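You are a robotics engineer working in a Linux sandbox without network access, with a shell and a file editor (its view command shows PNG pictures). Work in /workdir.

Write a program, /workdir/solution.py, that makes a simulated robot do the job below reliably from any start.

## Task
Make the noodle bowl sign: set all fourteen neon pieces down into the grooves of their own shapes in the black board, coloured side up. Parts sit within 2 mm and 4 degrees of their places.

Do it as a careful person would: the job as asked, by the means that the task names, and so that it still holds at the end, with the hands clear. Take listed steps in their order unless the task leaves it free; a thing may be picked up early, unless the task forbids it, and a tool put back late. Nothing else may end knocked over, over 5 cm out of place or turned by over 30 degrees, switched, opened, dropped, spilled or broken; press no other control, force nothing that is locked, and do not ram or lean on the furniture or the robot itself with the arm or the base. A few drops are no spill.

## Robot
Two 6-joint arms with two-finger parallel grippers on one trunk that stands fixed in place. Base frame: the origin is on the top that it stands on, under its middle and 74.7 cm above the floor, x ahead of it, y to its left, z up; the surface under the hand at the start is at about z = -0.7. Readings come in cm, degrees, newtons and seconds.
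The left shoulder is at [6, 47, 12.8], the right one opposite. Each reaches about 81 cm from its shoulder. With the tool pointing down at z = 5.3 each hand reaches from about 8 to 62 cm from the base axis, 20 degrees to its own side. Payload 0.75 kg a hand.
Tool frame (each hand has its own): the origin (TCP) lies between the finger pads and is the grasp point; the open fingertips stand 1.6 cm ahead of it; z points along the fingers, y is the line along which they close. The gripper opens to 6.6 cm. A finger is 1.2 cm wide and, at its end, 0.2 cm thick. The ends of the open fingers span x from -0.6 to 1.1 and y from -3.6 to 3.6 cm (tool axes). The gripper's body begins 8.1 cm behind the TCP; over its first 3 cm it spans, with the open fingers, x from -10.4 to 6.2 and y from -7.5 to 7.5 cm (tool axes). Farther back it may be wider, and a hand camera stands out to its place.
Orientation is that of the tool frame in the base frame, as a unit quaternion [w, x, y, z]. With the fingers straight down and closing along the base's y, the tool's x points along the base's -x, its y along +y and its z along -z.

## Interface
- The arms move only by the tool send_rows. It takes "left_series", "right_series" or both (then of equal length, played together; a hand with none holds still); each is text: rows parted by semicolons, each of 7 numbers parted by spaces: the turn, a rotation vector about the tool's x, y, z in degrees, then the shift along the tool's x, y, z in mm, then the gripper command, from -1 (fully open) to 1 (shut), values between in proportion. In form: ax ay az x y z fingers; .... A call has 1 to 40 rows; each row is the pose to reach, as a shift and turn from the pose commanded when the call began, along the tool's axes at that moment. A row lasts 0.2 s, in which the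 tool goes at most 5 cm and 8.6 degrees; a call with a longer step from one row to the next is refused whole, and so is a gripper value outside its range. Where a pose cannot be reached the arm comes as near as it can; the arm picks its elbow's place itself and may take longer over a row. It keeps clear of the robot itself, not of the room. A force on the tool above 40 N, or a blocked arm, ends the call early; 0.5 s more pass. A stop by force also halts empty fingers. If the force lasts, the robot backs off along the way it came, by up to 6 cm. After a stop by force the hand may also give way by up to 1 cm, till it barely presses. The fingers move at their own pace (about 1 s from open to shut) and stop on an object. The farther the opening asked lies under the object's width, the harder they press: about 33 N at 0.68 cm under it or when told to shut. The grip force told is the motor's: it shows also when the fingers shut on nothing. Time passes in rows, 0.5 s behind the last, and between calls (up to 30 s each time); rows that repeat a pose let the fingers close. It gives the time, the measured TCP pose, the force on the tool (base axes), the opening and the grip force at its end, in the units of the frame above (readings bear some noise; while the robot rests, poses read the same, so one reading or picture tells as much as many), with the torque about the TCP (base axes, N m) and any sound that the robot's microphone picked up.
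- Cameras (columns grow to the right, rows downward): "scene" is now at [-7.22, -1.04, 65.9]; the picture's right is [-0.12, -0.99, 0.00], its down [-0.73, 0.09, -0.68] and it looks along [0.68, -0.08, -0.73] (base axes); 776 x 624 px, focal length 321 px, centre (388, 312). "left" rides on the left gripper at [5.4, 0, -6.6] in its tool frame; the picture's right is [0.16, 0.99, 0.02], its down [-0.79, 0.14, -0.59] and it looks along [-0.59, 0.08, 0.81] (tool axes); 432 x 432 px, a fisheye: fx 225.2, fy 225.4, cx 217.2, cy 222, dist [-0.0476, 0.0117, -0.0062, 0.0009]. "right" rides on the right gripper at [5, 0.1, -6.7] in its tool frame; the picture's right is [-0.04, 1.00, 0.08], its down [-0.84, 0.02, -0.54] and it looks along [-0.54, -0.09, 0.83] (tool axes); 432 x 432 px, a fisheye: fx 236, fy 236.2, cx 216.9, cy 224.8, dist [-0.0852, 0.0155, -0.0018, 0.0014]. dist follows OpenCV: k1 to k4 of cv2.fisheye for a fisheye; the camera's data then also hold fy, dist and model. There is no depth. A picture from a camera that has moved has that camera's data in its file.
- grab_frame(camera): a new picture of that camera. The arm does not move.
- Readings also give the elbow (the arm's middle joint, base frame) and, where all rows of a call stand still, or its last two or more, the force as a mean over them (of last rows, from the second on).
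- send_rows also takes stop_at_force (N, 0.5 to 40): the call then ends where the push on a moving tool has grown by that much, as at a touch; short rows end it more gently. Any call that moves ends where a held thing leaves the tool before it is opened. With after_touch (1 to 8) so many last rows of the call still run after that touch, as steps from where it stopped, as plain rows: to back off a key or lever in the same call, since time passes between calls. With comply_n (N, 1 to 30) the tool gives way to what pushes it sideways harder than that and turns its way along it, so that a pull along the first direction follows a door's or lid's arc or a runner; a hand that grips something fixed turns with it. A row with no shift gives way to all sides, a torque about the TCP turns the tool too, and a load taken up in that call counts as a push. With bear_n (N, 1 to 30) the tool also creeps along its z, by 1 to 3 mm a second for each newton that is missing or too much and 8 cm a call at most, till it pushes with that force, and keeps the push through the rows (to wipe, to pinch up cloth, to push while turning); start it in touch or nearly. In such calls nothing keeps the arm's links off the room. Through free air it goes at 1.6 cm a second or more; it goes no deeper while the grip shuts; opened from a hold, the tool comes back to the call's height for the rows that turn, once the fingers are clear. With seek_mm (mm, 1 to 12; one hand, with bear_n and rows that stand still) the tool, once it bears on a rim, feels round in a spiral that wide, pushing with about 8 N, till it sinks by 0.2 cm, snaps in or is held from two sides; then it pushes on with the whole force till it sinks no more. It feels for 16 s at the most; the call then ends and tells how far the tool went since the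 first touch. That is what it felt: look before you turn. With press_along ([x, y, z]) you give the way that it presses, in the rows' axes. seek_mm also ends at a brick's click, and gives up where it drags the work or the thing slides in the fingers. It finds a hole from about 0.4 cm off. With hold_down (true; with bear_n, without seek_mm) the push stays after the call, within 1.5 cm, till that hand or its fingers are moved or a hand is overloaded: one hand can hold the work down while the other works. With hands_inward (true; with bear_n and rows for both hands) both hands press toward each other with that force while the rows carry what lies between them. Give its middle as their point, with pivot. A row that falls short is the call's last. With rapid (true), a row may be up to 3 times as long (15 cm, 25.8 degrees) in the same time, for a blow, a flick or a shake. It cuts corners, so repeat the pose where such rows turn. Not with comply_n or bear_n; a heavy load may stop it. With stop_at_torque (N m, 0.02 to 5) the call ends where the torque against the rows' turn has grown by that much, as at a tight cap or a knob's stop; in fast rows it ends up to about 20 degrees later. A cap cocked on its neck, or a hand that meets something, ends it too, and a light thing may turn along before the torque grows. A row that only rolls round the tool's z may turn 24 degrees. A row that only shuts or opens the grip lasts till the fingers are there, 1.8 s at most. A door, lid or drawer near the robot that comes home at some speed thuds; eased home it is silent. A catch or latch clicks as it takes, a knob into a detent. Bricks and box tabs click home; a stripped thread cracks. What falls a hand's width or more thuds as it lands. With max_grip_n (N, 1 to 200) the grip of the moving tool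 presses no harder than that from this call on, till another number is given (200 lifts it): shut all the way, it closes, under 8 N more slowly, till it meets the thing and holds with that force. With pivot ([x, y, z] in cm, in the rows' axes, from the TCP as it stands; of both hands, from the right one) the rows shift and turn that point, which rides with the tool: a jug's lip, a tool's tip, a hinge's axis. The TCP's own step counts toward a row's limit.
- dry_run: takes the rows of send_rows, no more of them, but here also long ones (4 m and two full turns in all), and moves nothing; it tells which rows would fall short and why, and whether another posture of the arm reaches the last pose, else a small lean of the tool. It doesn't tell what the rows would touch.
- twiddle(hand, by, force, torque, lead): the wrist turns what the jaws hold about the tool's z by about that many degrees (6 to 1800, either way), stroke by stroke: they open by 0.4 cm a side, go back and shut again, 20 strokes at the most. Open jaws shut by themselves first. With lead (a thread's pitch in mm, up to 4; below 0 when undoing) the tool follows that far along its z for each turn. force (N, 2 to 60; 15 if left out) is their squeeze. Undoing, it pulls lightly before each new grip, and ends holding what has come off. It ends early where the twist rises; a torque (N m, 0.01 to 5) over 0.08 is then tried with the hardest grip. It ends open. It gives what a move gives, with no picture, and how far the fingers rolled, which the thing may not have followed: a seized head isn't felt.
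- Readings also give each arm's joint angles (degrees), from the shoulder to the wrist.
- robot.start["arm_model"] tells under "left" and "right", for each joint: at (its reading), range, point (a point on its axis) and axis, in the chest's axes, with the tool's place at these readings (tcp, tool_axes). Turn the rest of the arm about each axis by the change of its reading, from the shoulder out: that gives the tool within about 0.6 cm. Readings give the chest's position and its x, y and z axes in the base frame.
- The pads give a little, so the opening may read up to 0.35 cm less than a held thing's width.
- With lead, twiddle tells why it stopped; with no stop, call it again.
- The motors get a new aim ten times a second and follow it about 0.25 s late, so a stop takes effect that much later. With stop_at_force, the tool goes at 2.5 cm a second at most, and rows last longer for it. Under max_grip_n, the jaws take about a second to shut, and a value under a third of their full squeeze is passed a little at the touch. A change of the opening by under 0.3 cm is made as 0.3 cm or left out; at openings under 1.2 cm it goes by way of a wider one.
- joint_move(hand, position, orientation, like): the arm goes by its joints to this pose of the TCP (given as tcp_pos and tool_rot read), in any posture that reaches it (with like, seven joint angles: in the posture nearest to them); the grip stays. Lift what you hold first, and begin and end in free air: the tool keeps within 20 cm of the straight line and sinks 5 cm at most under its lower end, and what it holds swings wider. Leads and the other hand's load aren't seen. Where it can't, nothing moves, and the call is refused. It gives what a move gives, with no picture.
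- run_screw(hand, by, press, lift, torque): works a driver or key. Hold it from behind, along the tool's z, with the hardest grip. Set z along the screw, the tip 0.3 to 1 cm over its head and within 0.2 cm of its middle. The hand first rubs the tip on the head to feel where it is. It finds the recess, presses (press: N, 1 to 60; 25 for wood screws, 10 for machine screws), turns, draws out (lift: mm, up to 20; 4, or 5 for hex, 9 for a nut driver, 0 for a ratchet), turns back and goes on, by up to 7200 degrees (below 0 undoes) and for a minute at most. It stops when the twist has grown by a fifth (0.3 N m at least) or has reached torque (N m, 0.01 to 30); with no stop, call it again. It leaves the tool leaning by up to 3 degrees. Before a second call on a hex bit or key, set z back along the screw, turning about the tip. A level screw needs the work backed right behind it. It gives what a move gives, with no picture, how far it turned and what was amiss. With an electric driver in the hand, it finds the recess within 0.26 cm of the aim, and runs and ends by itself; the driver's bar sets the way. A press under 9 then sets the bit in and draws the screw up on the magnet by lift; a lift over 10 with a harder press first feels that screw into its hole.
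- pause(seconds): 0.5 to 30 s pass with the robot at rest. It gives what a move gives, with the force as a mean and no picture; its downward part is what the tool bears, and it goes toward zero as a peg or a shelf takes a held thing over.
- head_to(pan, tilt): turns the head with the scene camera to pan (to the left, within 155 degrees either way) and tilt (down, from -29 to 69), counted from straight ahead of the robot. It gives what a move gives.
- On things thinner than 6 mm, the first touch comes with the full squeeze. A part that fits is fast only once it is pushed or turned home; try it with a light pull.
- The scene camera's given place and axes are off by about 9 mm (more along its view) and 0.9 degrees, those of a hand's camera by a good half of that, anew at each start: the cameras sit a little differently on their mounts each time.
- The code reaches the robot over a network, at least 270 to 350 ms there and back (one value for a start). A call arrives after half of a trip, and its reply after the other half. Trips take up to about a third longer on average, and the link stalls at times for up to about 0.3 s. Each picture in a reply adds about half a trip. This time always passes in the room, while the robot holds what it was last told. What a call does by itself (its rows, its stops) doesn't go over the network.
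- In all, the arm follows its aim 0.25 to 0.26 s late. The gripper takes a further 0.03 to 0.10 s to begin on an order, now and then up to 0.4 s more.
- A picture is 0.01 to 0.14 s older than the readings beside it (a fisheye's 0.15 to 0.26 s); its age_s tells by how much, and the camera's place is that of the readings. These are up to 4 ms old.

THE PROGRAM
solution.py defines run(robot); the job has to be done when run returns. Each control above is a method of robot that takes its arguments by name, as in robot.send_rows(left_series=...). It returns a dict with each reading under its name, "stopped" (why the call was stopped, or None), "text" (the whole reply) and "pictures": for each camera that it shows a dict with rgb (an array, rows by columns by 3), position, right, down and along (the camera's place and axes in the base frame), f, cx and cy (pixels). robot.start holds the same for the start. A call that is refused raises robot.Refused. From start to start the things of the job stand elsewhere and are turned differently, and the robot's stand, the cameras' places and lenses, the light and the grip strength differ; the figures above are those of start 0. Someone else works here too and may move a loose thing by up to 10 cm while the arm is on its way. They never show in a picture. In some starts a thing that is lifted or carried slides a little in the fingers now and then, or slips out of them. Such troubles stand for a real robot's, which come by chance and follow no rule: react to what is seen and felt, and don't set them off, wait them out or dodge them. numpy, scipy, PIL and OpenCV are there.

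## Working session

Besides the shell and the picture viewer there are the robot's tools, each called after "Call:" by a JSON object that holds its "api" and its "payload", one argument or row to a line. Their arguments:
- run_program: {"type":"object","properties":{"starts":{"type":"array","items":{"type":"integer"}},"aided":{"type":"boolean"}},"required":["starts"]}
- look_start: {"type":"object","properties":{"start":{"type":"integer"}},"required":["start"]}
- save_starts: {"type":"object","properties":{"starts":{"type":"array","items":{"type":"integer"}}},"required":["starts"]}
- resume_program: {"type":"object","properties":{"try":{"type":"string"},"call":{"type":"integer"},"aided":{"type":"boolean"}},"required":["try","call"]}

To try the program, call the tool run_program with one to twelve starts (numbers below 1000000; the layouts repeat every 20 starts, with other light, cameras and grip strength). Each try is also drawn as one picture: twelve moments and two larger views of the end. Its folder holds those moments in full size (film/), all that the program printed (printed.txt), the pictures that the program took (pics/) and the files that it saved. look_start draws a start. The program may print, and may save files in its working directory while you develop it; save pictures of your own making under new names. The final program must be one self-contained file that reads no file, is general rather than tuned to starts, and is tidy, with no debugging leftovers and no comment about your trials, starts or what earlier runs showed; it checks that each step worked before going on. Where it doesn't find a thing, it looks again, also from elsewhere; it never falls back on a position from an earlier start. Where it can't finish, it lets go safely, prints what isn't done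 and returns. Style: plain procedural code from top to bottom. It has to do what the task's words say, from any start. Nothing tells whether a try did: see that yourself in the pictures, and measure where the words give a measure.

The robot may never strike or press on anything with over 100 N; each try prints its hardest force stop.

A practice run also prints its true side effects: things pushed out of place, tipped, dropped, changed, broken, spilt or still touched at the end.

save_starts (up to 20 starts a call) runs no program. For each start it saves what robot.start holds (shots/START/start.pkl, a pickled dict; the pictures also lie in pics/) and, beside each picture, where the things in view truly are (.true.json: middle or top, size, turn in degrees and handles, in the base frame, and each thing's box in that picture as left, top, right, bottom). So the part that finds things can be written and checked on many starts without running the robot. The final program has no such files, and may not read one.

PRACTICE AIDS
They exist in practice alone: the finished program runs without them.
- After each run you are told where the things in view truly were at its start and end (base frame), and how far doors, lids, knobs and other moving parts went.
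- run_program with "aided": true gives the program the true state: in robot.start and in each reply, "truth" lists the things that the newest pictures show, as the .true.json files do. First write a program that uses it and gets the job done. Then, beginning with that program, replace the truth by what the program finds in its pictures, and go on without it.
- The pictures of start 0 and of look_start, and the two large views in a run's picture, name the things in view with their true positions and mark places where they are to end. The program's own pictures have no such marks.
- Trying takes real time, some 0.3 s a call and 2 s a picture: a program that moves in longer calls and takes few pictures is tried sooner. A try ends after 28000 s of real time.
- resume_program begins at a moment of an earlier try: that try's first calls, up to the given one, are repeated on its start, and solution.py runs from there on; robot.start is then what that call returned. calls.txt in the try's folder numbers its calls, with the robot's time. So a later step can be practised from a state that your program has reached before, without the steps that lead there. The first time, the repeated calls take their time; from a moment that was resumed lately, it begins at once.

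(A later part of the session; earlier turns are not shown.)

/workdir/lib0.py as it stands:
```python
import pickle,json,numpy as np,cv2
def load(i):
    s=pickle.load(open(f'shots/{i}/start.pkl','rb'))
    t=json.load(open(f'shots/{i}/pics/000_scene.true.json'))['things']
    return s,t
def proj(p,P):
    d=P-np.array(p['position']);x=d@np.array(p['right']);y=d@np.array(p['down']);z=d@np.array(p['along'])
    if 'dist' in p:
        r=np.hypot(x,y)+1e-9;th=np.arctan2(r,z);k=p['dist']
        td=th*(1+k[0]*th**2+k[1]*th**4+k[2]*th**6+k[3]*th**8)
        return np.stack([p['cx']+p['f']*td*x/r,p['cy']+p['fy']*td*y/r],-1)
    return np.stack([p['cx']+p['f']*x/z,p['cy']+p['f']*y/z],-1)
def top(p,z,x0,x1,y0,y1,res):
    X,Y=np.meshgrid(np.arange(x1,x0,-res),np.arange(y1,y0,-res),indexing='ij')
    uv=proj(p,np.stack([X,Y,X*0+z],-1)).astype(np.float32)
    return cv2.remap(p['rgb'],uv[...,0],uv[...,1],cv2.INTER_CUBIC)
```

View /workdir/start0/pics/000_scene.png

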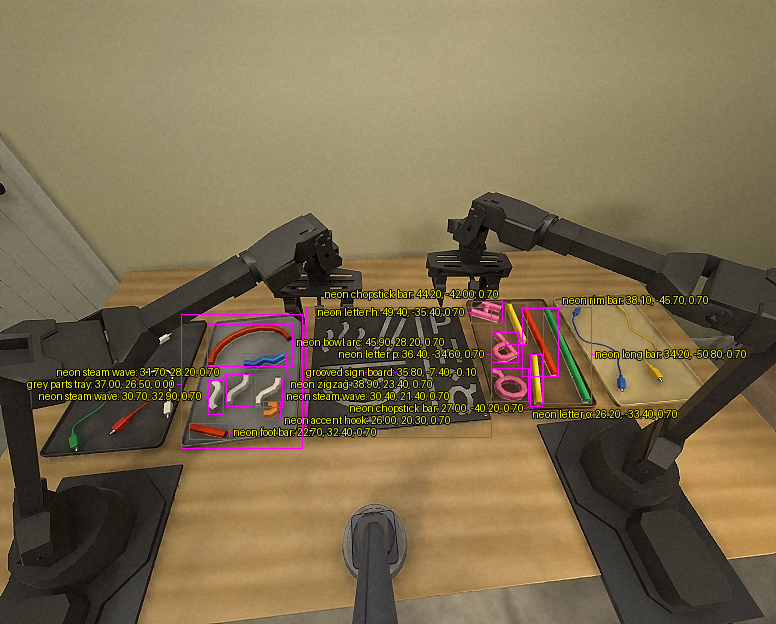

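```bash
cd /workdir && tail -n 40 solution.py && python3 -c "
import pickle
for r in ['003_start0','004_start0','004_start7']:
    L=pickle.load(open(f'runs/{r}/log.pkl','rb'))
    print(r,len(L),[(i,l[2],list(l[3]['pictures'])) for i,l in enumerate(L) if l[3].get('pictures')])
" && cat ba.py | head -80; cat an2.py an3.py
```

```text
    r=call(robot,'joint_move',tag=tag,hand=hand,position=[float(x) for x in T[:3,3]],orientation=R2q(T[:3,:3]));CMD[hand]=T;LOG[-1][3]['cmd']=dict(CMD);return r
def rows(robot,hand,Ts,g=-1,tag='',**kw):
    s=[]
    for T in Ts:
        D=np.linalg.inv(CMD[hand])@T
        s.append(' '.join('%.4f'%v for v in [*Rot.from_matrix(D[:3,:3]).as_rotvec(degrees=True),*D[:3,3]*10,g]))
    r=call(robot,'send_rows',tag=tag,**{hand+'_series':';'.join(s)},**kw);CMD[hand]=Ts[-1];LOG[-1][3]['cmd']=dict(CMD);return r
def line(A,B,dp=3,dr=7):
    v=Rot.from_matrix(A[:3,:3].T@B[:3,:3]).as_rotvec();n=int(max(np.linalg.norm(B[:3,3]-A[:3,3])/dp,np.degrees(np.linalg.norm(v))/dr))+1
    return [mk(A[:3,:3]@Rot.from_rotvec(v*t).as_matrix(),A[:3,3]*(1-t)+B[:3,3]*t) for t in np.arange(1,n+1)/n]
def pic(robot,c,tag=''): return call(robot,'grab_frame',keep=[c],tag=tag,camera=c)
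def run(robot):
    rng=np.random.default_rng(1)
    jm(robot,'right',mk(down(0),(30,-45,22)))
    for hand in ('left','right'):
        m=SG[hand]
        jm(robot,hand,mk(down(0),(32,-10*m,14)))
        n=0
        while n<26:
            R=Rot.from_rotvec([*rng.uniform(-25,25,2)*(n%2),0],degrees=True).as_matrix()@down(rng.uniform(-180,180))
            T=mk(R,(rng.uniform(24,48),rng.uniform(-20,12),rng.uniform(10,20)))
            q=ik(hand,T)
            if not np.isfinite(q).all() or q[2]<30 or abs(q[5])>160 or q[4]>120 or abs(q[5]-ik(hand,CMD[hand])[5])>130: continue
            n+=1
            r=rows(robot,hand,line(CMD[hand],T)+[T],tag='pose');pic(robot,hand,'pose')
            print(np.round(jq(r,hand)-q,1))
        jm(robot,hand,mk(down(0),(32,-5*m,8)))
        q0=ik(hand,CMD[hand])
        for k in range(30):
            q=q0+rng.uniform(-1,1,6)*[.8,1,1.5,1,1.5,2]
            r=rows(robot,hand,[fk(hand,q)]*2,tag='step');pic(robot,hand,'step')
        for k in range(6):
            r=rows(robot,hand,[fk(hand,q)]*2,tag='still');pic(robot,hand,'still')
        for k in range(12):
            q=q0+rng.uniform(-1,1,6)*[.8,1,1.5,1,1.5,2]
            r=rows(robot,hand,[fk(hand,q+a*np.array([.6,1,-1.5,.6,1,1.5])) for a in (1,1,-.8,-.8,.6,.6,-.45,-.45,.3,.3,-.15,-.15,0,0)],tag='dither');pic(robot,hand,'dither')
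        for g in (-.5,0,.3,.5,.7,1,-1):
            r=rows(robot,hand,[CMD[hand]]*3,g=g,tag='grip');pic(robot,hand,'grip');print(g,r[hand+'_gripper_width'])
        jm(robot,hand,mk(down(0),(30,-45*m,22)))
    save()
003_start0 100 [(1, '', ['left']), (5, '', ['right']), (8, '', ['left']), (11, '', ['left']), (14, '', ['left']), (17, '', ['left']), (20, '', ['left']), (23, '', ['left']), (26, '', ['left']), (29, '', ['left']), (32, '', ['left']), (33, '', ['scene']), (36, '', ['right']), (39, '', ['right']), (42, '', ['right']), (45, '', ['right']), (48, '', ['right']), (51, '', ['right']), (54, '', ['right']), (57, '', ['right'])]
004_start0 331 [(3, 'pose', ['left']), (5, 'pose', ['left']), (7, 'pose', ['left']), (9, 'pose', ['left']), (11, 'pose', ['left']), (13, 'pose', ['left']), (15, 'pose', ['left']), (17, 'pose', ['left']), (19, 'pose', ['left']), (21, 'pose', ['left']), (23, 'pose', ['left']), (25, 'pose', ['left']), (27, 'pose', ['left']), (29, 'pose', ['left']), (31, 'pose', ['left']), (33, 'pose', ['left']), (35, 'pose', ['left']), (37, 'pose', ['left']), (39, 'pose', ['left']), (41, 'pose', ['left']), (43, 'pose', ['left']), (45, 'pose', ['left']), (47, 'pose', ['left']), (49, 'pose', ['left']), (51, 'pose', ['left']), (53, 'pose', ['left']), (56, 'step', ['left']), (58, 'step', ['left']), (60, 'step', ['left']), (62, 'step', ['left']), (64, 'step', ['left']), (66, 'step', ['left']), (68, 'step', ['left']), (70, 'step', ['left']), (72, 'step', ['left']), (74, 'step', ['left']), (76, 'step', ['left']), (78, 'step', ['left']), (80, 'step', ['left']), (82, 'step', ['left']), (84, 'step', ['left']), (86, 'step', ['left']), (88, 'step', ['left']), (90, 'step', ['left']), (92, 'step', ['left']), (94, 'step', ['left']), (96, 'step', ['left']), (98, 'step', ['left']),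 (100, 'step', ['left']), (102, 'step', ['left']), (104, 'step', ['left']), (106, 'step', ['left']), (108, 'step', ['left']), (110, 'step', ['left']), (112, 'step', ['left']), (114, 'step', ['left']), (116, 'still', ['left']), (118, 'still', ['left']), (120, 'still', ['left']), (122, 'still', ['left']), (124, 'still', ['left']), (126, 'still', ['left']), (128, 'dither', ['left']), (130, 'dither', ['left']), (132, 'dither', ['left']), (134, 'dither', ['left']), (136, 'dither', ['left']), (138, 'dither', ['left']), (140, 'dither', ['left']), (142, 'dither', ['left']), (144, 'dither', ['left']), (146, 'dither', ['left']), (148, 'dither', ['left']), (150, 'dither', ['left']), (152, 'grip', ['left']), (154, 'grip', ['left']), (156, 'grip', ['left']), (158, 'grip', ['left']), (160, 'grip', ['left']), (162, 'grip', ['left']), (164, 'grip', ['left']), (168, 'pose', ['right']), (170, 'pose', ['right']), (172, 'pose', ['right']), (174, 'pose', ['right']), (176, 'pose', ['right']), (178, 'pose', ['right']), (180, 'pose', ['right']), (182, 'pose', ['right']), (184, 'pose', ['right']), (186, 'pose', ['right']), (188, 'pose', ['right']), (190, 'pose', ['right']), (192, 'pose', ['right']), (194, 'pose', ['right']), (196, 'pose', ['right']), (198, 'pose', ['right']), (200, 'pose', ['right']), (202, 'pose', ['right']), (204, 'pose', ['right']), (206, 'pose', ['right']), (208, 'pose', ['right']), (210, 'pose', ['right']), (212, 'pose', ['right']), (214, 'pose', ['right']), (216, 'pose', ['right']), (218, 'pose', ['right']), (221, 'step', ['right']), (223, 'step', ['right']), (225, 'step', ['right']), (227, 'step', ['right']), (229, 'step', ['right']), (231, 'step', ['right']), (233, 'step', ['right']), (235, 'step', ['right']), (237, 'step', ['right']), (239, 'step', ['right']), (241, 'step',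 ['right']), (243, 'step', ['right']), (245, 'step', ['right']), (247, 'step', ['right']), (249, 'step', ['right']), (251, 'step', ['right']), (253, 'step', ['right']), (255, 'step', ['right']), (257, 'step', ['right']), (259, 'step', ['right']), (261, 'step', ['right']), (263, 'step', ['right']), (265, 'step', ['right']), (267, 'step', ['right']), (269, 'step', ['right']), (271, 'step', ['right']), (273, 'step', ['right']), (275, 'step', ['right']), (277, 'step', ['right']), (279, 'step', ['right']), (281, 'still', ['right']), (283, 'still', ['right']), (285, 'still', ['right']), (287, 'still', ['right']), (289, 'still', ['right']), (291, 'still', ['right']), (293, 'dither', ['right']), (295, 'dither', ['right']), (297, 'dither', ['right']), (299, 'dither', ['right']), (301, 'dither', ['right']), (303, 'dither', ['right']), (305, 'dither', ['right']), (307, 'dither', ['right']), (309, 'dither', ['right']), (311, 'dither', ['right']), (313, 'dither', ['right']), (315, 'dither', ['right']), (317, 'grip', ['right']), (319, 'grip', ['right']), (321, 'grip', ['right']), (323, 'grip', ['right']), (325, 'grip', ['right']), (327, 'grip', ['right']), (329, 'grip', ['right'])]
004_start7 331 [(3, 'pose', ['left']), (5, 'pose', ['left']), (7, 'pose', ['left']), (9, 'pose', ['left']), (11, 'pose', ['left']), (13, 'pose', ['left']), (15, 'pose', ['left']), (17, 'pose', ['left']), (19, 'pose', ['left']), (21, 'pose', ['left']), (23, 'pose', ['left']), (25, 'pose', ['left']), (27, 'pose', ['left']), (29, 'pose', ['left']), (31, 'pose', ['left']), (33, 'pose', ['left']), (35, 'pose', ['left']), (37, 'pose', ['left']), (39, 'pose', ['left']), (41, 'pose', ['left']), (43, 'pose', ['left']), (45, 'pose', ['left']), (47, 'pose', ['left']), (49, 'pose', ['left']), (51, 'pose', ['left']), (53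, 'pose', ['left']), (56, 'step', ['left']), (58, 'step', ['left']), (60, 'step', ['left']), (62, 'step', ['left']), (64, 'step', ['left']), (66, 'step', ['left']), (68, 'step', ['left']), (70, 'step', ['left']), (72, 'step', ['left']), (74, 'step', ['left']), (76, 'step', ['left']), (78, 'step', ['left']), (80, 'step', ['left']), (82, 'step', ['left']), (84, 'step', ['left']), (86, 'step', ['left']), (88, 'step', ['left']), (90, 'step', ['left']), (92, 'step', ['left']), (94, 'step', ['left']), (96, 'step', ['left']), (98, 'step', ['left']), (100, 'step', ['left']), (102, 'step', ['left']), (104, 'step', ['left']), (106, 'step', ['left']), (108, 'step', ['left']), (110, 'step', ['left']), (112, 'step', ['left']), (114, 'step', ['left']), (116, 'still', ['left']), (118, 'still', ['left']), (120, 'still', ['left']), (122, 'still', ['left']), (124, 'still', ['left']), (126, 'still', ['left']), (128, 'dither', ['left']), (130, 'dither', ['left']), (132, 'dither', ['left']), (134, 'dither', ['left']), (136, 'dither', ['left']), (138, 'dither', ['left']), (140, 'dither', ['left']), (142, 'dither', ['left']), (144, 'dither', ['left']), (146, 'dither', ['left']), (148, 'dither', ['left']), (150, 'dither', ['left']), (152, 'grip', ['left']), (154, 'grip', ['left']), (156, 'grip', ['left']), (158, 'grip', ['left']), (160, 'grip', ['left']), (162, 'grip', ['left']), (164, 'grip', ['left']), (168, 'pose', ['right']), (170, 'pose', ['right']), (172, 'pose', ['right']), (174, 'pose', ['right']), (176, 'pose', ['right']), (178, 'pose', ['right']), (180, 'pose', ['right']), (182, 'pose', ['right']), (184, 'pose', ['right']), (186, 'pose', ['right']), (188, 'pose', ['right']), (190, 'pose', ['right']), (192, 'pose', ['right']), (194, 'pose', ['right']), (196, 'pose', ['right']), (198, 'pose',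 ['right']), (200, 'pose', ['right']), (202, 'pose', ['right']), (204, 'pose', ['right']), (206, 'pose', ['right']), (208, 'pose', ['right']), (210, 'pose', ['right']), (212, 'pose', ['right']), (214, 'pose', ['right']), (216, 'pose', ['right']), (218, 'pose', ['right']), (221, 'step', ['right']), (223, 'step', ['right']), (225, 'step', ['right']), (227, 'step', ['right']), (229, 'step', ['right']), (231, 'step', ['right']), (233, 'step', ['right']), (235, 'step', ['right']), (237, 'step', ['right']), (239, 'step', ['right']), (241, 'step', ['right']), (243, 'step', ['right']), (245, 'step', ['right']), (247, 'step', ['right']), (249, 'step', ['right']), (251, 'step', ['right']), (253, 'step', ['right']), (255, 'step', ['right']), (257, 'step', ['right']), (259, 'step', ['right']), (261, 'step', ['right']), (263, 'step', ['right']), (265, 'step', ['right']), (267, 'step', ['right']), (269, 'step', ['right']), (271, 'step', ['right']), (273, 'step', ['right']), (275, 'step', ['right']), (277, 'step', ['right']), (279, 'step', ['right']), (281, 'still', ['right']), (283, 'still', ['right']), (285, 'still', ['right']), (287, 'still', ['right']), (289, 'still', ['right']), (291, 'still', ['right']), (293, 'dither', ['right']), (295, 'dither', ['right']), (297, 'dither', ['right']), (299, 'dither', ['right']), (301, 'dither', ['right']), (303, 'dither', ['right']), (305, 'dither', ['right']), (307, 'dither', ['right']), (309, 'dither', ['right']), (311, 'dither', ['right']), (313, 'dither', ['right']), (315, 'dither', ['right']), (317, 'grip', ['right']), (319, 'grip', ['right']), (321, 'grip', ['right']), (323, 'grip', ['right']), (325, 'grip', ['right']), (327, 'grip', ['right']), (329, 'grip', ['right'])]
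from lib0 import *
from scipy.spatial.transform import Rotation as Rot
from scipy.optimize import least_squares
H=cv2.getPerspectiveTransform(np.float32([(90,62),(1630,88),(1612,1366),(96,1370)]),np.float32([(-19,16),(19,16),(19,-16),(-19,-16)]))
def px(*p): return cv2.perspectiveTransform(np.float64([p]),H)[0]
w1=np.array([(234,555),(208,510),(208,465),(265,375),(265,330),(238,285)])
S=[('rim',px((174,750),(988,753)),0),('foot',px((430,1278),(735,1279)),0),('long',px((1189,188),(1178,1266)),0),('chop1',px((708,612),(896,148)),0),('chop2',px((826,637),(1053,193)),0),
('w1',px(*w1),0),('w2',px(*(w1+(163,-92))),0),('w3',px(*(w1+(327,4))),0),('zig',px((406,908),(492,946),(582,908),(672,946),(760,908)),0),
('arc',px((213,875),(243,980),(328,1070),(447,1130),(582,1150),(720,1130),(835,1070),(918,980),(948,878)),0),
('P',px((1343,445),(1346,155)),0),('P',px((1346,180),(1440,180),(1492,200),(1513,250),(1492,300),(1440,318),(1345,318)),0),
('H',px((1336,803),(1340,516)),0),('H',px((1495,803),(1499,516)),0),('H',px((1338,660),(1497,660)),0),
('hook',px((1348,903),(1390,885),(1432,912),(1428,950),(1393,982)),0),
('O',px(*[(1403+86*np.cos(a),1175-115*np.sin(a)) for a in np.radians(np.arange(0,360,36))]),1),('O',px((1475,1112),(1540,1095),(1553,1037)),0)]
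def sides(P,closed,g):
    Q=np.vstack([P,P[:1]]) if closed else P
    d=np.diff(Q,axis=0);d/=np.linalg.norm(d,axis=1)[:,None];n=np.c_[-d[:,1],d[:,0]]
    a=np.vstack([n[-1:] if closed else n[:1],n]);b=np.vstack([n,n[:1] if closed else n[-1:]])
    m=(a+b)/(1+(a*b).sum(1))[:,None]
    return Q+g*m,Q-g*m
def edges(S,g):
    E=[];quads=[]
    for nm,P,c in S:
        L,R=sides(P,c,g)
        for i in range(len(L)-1):
            E.append((R[i],R[i+1]));E.append((L[i+1],L[i]));quads.append([R[i],R[i+1],L[i+1],L[i]])
        if not c: E.append((L[0],R[0]));E.append((R[-1],L[-1]))
    C=np.array([(-19,16),(19,16),(19,-16),(-19,-16),(-19,16)],float)
    for i in range(4):E.append((C[i],C[i+1]))
    return np.array(E),np.array(quads)
def inside(quads,p):
    a=quads;b=np.roll(quads,-1,1);d=b-a
    cr=d[None,...,0]*(p[:,None,None,1]-a[None,...,1])-d[None,...,1]*(p[:,None,None,0]-a[None,...,0])
    return (cr>=-1e-9).all(2).any(1)
def cam(p,x):
    q=dict(p);R=Rot.from_rotvec(x[3:]).as_matrix()
    q['position']=p['position']+x[:3]
    for k in('right','down','along'):q[k]=R@p[k]
    return q
def toboard(p,b):
    sc=(b['size'][0]+b['size'][1])/70;R=Rot.from_euler('z',b['yaw'],degrees=True).as_matrix();o=np.array([*b['centre'][:2],b['foot_top_z'][1]])
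    q=dict(p);q['position']=R.T@(p['position']-o)/sc
    for k in('right','down','along'):q[k]=R.T@p[k]
    return q
def measure(p,S,g,dep,rng):
    E,quads=edges(S,g)
    ei=[];tt=[]
    for i,(a,b) in enumerate(E):
        l=np.linalg.norm(b-a);n=max(1,int(l/0.3))
        for t in (np.arange(n)+.5)/n:
            if min(t,1-t)*l>0.14: ei.append(i);tt.append(t)
    ei=np.array(ei);tt=np.array(tt)
    P=E[ei,0]+(E[ei,1]-E[ei,0])*tt[:,None];T=E[ei,1]-E[ei,0];T/=np.linalg.norm(T,axis=1)[:,None];N=np.c_[T[:,1],-T[:,0]]
    rim=ei>=len(E)-4
    ok=~inside(quads,P+N*.05)&~inside(quads,P+N*.05+T*.15)&~inside(quads,P+N*.05-T*.15)
    c=p['position'];far=(((c[:2]-P)*N).sum(1)<0)&~rim
    sh=(c[:2]-P)*dep/c[2]
    ok&=rim|inside(quads,P-N*.35+np.where(far[:,None],sh,-sh))
    P3=np.c_[P,-dep*far];uv=proj(p,P3);t2=proj(p,P3+np.c_[T,0*far]*.01)-uv;n2=proj(p,P3+np.c_[N,0*far]*.01)-uv
    n=np.c_[t2[:,1],-t2[:,0]];n/=np.linalg.norm(n,axis=1)[:,None];sc=(n*n2).sum(1);n*=np.sign(sc)[:,None]
    ok&=(np.abs(sc)*100>6)&(uv.min(1)>6)&(uv.max(1)<425)&(np.hypot(uv[:,0]-p['cx'],uv[:,1]-p['cy'])<215)
    ok&=p['free'][np.clip(uv[:,1],0,431).astype(int),np.clip(uv[:,0],0,431).astype(int)]
    ei,tt,far,uv,n=ei[ok],tt[ok],far[ok],uv[ok],n[ok]
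    s=np.arange(-rng-1,rng+1.01,.5)
    Q=(uv[:,None]+n[:,None]*s[None,:,None]).astype(np.float32)
    I=cv2.remap(p['g'],Q[...,0],Q[...,1],cv2.INTER_CUBIC)
    G=I[:,:-2]-I[:,2:];k=G[:,1:-1].argmax(1)+1;r=np.arange(len(k))
    a,b,c=G[r,k-1],G[r,k],G[r,k+1];off=s[k+1]+.5*.5*(a-c)/np.minimum(a-2*b+c,-1e-6)
    ok=(b>5)&(b>=a)&(b>=c)
    return ei[ok],tt[ok],far[ok],(uv+n*off[:,None])[ok],n[ok]
def resid(p,E,dep,m):
    ei,tt,far,uv,n=m
    P=E[ei,0]+(E[ei,1]-E[ei,0])*tt[:,None]
    return ((proj(p,np.c_[P,-dep*far])-uv)*n).sum(1)
def views(run):
    L=pickle.load(open(run+'/log.pkl','rb'));V=[]
    for c in('left','right'):
        ps=[(i,d) for i,(n,kw,tag,d) in enumerate(L) if c in d['pictures']]
        mx=np.max([d['pictures'][c]['rgb'].max(2) for i,d in ps],0)
        free=cv2.erode((cv2.blur(mx,(3,3))>95).astype(np.uint8),np.ones((11,11),np.uint8))>0
        free[:170]=True
from ba import *
from exp_head import fk,ik,jq,rT,mk
np.set_printoptions(linewidth=200,suppress=True,precision=2)
S,g,dep,_=pickle.load(open('ba.pkl','rb'))
def cT(p): return mk(np.array([p[k] for k in('right','down','along')]).T,p['position'])
def setT(p,T):
    q=dict(p);q['position']=T[:3,3];q['right'],q['down'],q['along']=T[:3,:3].T;return q
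out={}
for run in ('runs/004_start0','runs/004_start7'):
  L=pickle.load(open(run+'/log.pkl','rb'));V=views(run)
  b=load(int(run.split('start')[1]))[1][0];sc=(b['size'][0]+b['size'][1])/70
  B=mk(Rot.from_euler('z',b['yaw'],degrees=True).as_matrix(),[*b['centre'][:2],b['foot_top_z'][1]])
  for hand in ('left','right'):
    rv=np.zeros(3);D=[]
    for p in V:
        if p['id'][0]!=hand: continue
        i=p['id'][1];d=L[i-1][3];tcp=(np.linalg.inv(B)@rT(d,hand))[:3,3]/sc
        best=None
        for tr in range(12):
            r0=rv+(np.random.normal(0,.05,3) if tr else 0)
            R=Rot.from_rotvec(r0).as_matrix();q=setT(p,mk(R,tcp-R@tcp)@cT(p))
            q,m,f=fitcam(q,S,g,dep,(20,20,14,10,6,4,3,2));s=(abs(f)<.4).sum()
            if best is None or s>best[0]:best=(s,q,np.median(abs(f)))
            if best[2]<.2 and best[0]>150:break
        if best[2]>.2: print('bad',i);continue
        T=cT(best[1]);rv=Rot.from_matrix(T[:3,:3]@cT(p)[:3,:3].T).as_rotvec();T[:3,3]*=sc
        D.append((L[i][2],B@T,cT(L[i][3]['pictures'][hand]),rT(d,hand),jq(d,hand),d['cmd'][hand]))
    out[run,hand]=D
pickle.dump(out,open('poses.pkl','wb'))
from exp_head import *
from scipy.optimize import least_squares
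np.set_printoptions(linewidth=200,suppress=True,precision=2)
out=pickle.load(open('poses.pkl','rb'))
inv=np.linalg.inv
def ex(x): return mk(Rot.from_rotvec(x[3:],degrees=True).as_matrix(),x[:3])
def lg(T): return np.r_[T[:3,3],Rot.from_matrix(T[:3,:3]).as_rotvec(degrees=True)]
for (run,hand),D in out.items():
    X=np.mean([inv(d[3])@d[2] for d in D],0);X=ex(lg(X))
    Q=[ik(hand,ex(lg(d[2]))@inv(X)) for d in D]
    def err(x,mode):
        o=[]
        for d,q in zip(D,Q):
            if mode==0: T=fk(hand,q+x[12:18])
            elif mode==1:
                T=fk(hand,q);T[:3,:3]=Rot.from_rotvec(x[12:15],degrees=True).as_matrix()@T[:3,:3]
            else:
                T0=fk(hand,q);r=np.hypot(T0[0,3]-6,abs(T0[1,3]+47*SG[hand]))
                T=fk(hand,q+x[12:18]+np.array([0,x[18]*np.sin(np.radians(q[1]+11.3))+x[19]*np.sin(np.radians(q[1]+q[2])),x[20]*np.sin(np.radians(q[1]+q[2])),0,x[21]*np.sin(np.radians(q[1]+q[2]+q[4])),0]))
            T=ex(x[:6])@T;M=d[1]@inv(ex(x[6:12])@X)
            o.append(np.r_[(M[:3,3]-T[:3,3])*10,Rot.from_matrix(M[:3,:3]@T[:3,:3].T).as_rotvec(degrees=True)])
        return np.array(o)
    tags=np.array([d[0] for d in D]);w=np.where(tags=='pose',1,.3)[:,None]*[1,1,1,3,3,3]
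    for mode in (0,1,2):
        r=least_squares(lambda x:np.r_[(err(x,mode)*w).ravel(),x*.02],np.zeros(22))
        e=err(r.x,mode)
        print(run,hand,mode,'base',r.x[:6],'cam',r.x[6:12],'dq',r.x[12:]);print('     ',*[(t,e[tags==t].std(0)) for t in('pose','step','still','dither')])
```

```bash
cd /workdir && python3 -c "
import pickle,numpy as np,cv2
L=pickle.load(open('runs/003_start0/log.pkl','rb'))
ims=[]
for i,l in enumerate(L):
    for c,p in l[3].get('pictures',{}).items():
        if c!='scene':
            im=p['rgb'].copy();cv2.putText(im,f'{i}{c[0]}',(5,25),0,0.8,(255,255,0),2);ims.append(cv2.resize(im,(216,216),interpolation=cv2.INTER_AREA))
print(len(ims))
while len(ims)%8: ims.append(ims[0]*0)
cv2.imwrite('v/m.png',np.vstack([np.hstack(ims[i:i+8]) for i in range(0,len(ims),8)])[...,::-1])
"
```

```text
19
```

View /workdir/v/m.png

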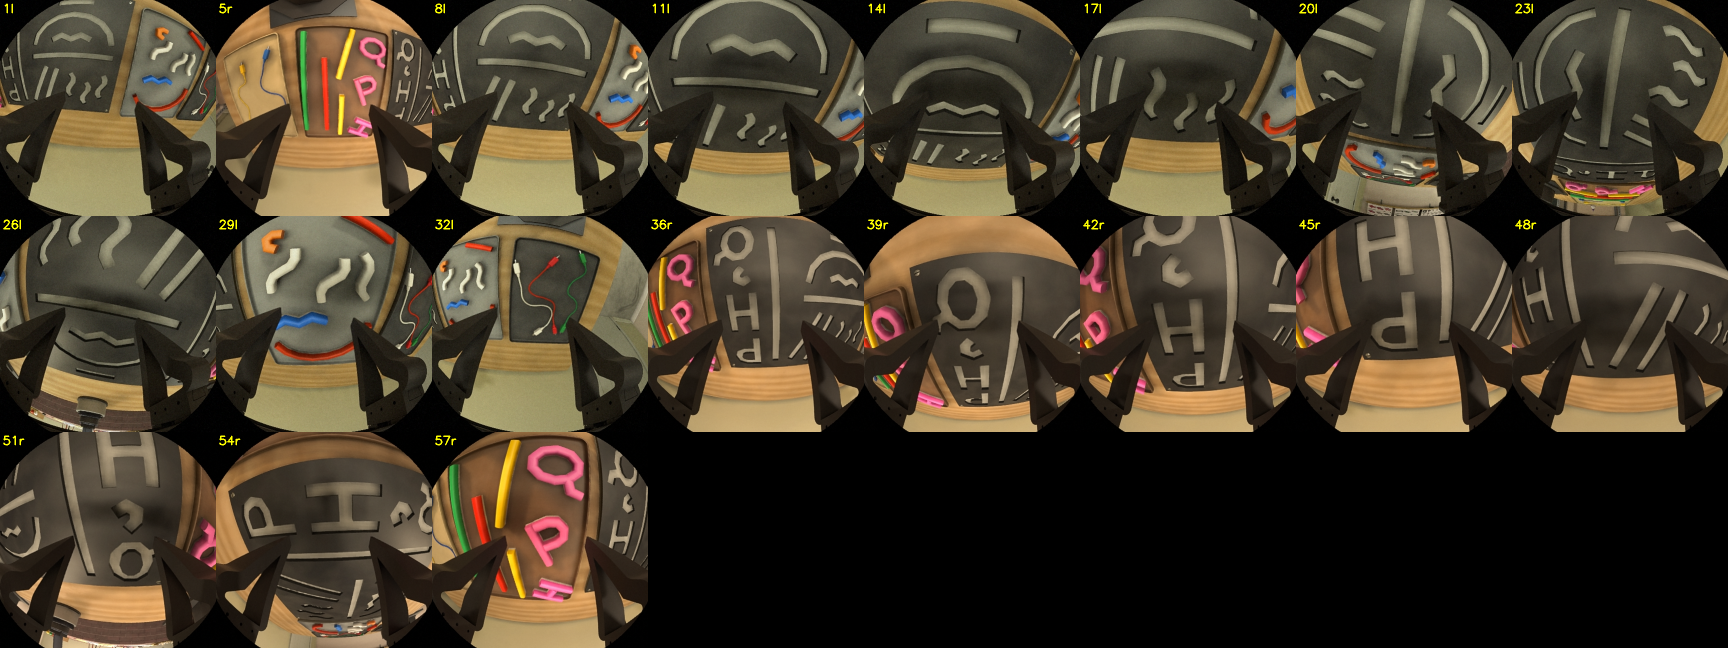

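```bash
cd /workdir && python3 -c "
import pickle,numpy as np,cv2
L=pickle.load(open('runs/003_start0/log.pkl','rb'))
a=L[29][3]['pictures']['left'];b=L[57][3]['pictures']['right']
print({k:v for k,v in a.items() if k!='rgb'})
print({k:v for k,v in L[28][3].items() if k not in('text','truth','pictures')})
print(L[29][3]['truth'][:3])
im=np.hstack([a['rgb'][:310,60:370],b['rgb'][:310,20:330]])
cv2.imwrite('v/m.png',cv2.resize(im,None,fx=3,fy=3,interpolation=cv2.INTER_CUBIC)[...,::-1])
"
```

```text
{'position': array([27.53, 25.95, 15.99]), 'right': array([-0.1485,  0.9889, -0.0054]), 'down': array([0.8051, 0.124 , 0.58  ]), 'along': array([ 0.5742,  0.0818, -0.8146]), 'f': 225.2, 'cx': 217.2, 'cy': 222.0, 'fy': 225.4, 'dist': array([-0.0476,  0.0117, -0.0062,  0.0009]), 'model': 'fisheye', 'age_s': 0.233}
{'stopped': None, 'time': 38.2, 'left_tcp_pos': [32.82, 25.93, 9.24], 'left_tool_rot': [-0.009, 0.008, 1.0, 0.006], 'left_contact_force': [7.6, -6.3, -0.6], 'left_mean force': [7.45, -6.54, -0.77], 'left_torque': [0.13, 0.06, -0.17], 'left_gripper_width': 6.6, 'left_gripper_force': 0.1, 'left_joint angles': [38.1, 3.2, 0.0, 113.0, 0.2, 65.2, 37.0], 'left_elbow': [12.0, 42.31, 42.42], 'right_tcp_pos': [30.06, -44.91, 21.66], 'right_tool_rot': [-0.007, 0.001, 1.0, -0.002], 'right_contact_force': [7.2, 1.5, 2.4], 'right_mean force': [6.74, 2.15, 2.96], 'right_torque': [-0.05, -0.12, -0.11], 'right_gripper_width': 6.6, 'right_gripper_force': 0.0, 'right_joint angles': [5.1, -21.6, 0.0, 114.0, -0.1, 88.4, 5.1], 'right_elbow': [0.5, -47.5, 42.9], 'chest position': [0.0, 0.01, 12.8], 'chest axes': [[1.0, 0.0, 0.0], [0.0, 1.0, 0.0], [0.0, 0.0, 1.0]], 'head pan, tilt': [-6.8, 47.0]}
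[{'name': 'grooved sign board', 'centre': [35.8, -7.4, -0.1], 'size': [39.2, 33.0, 1.2], 'yaw': -91.0, 'tilt': 0, 'foot_top_z': [-0.7, 0.5]}, {'name': 'neon bowl arc', 'centre': [45.9, 28.2, 0.7], 'size': [20.1, 8.0, 2.0], 'yaw': 107.0, 'tilt': 0, 'foot_top_z': [-0.3, 1.7]}, {'name': 'neon rim bar', 'centre': [38.1, -45.7, 0.7], 'size': [20.6, 1.2, 2.0], 'yaw': -3.0, 'tilt': 0, 'foot_top_z': [-0.3, 1.7]}]
```

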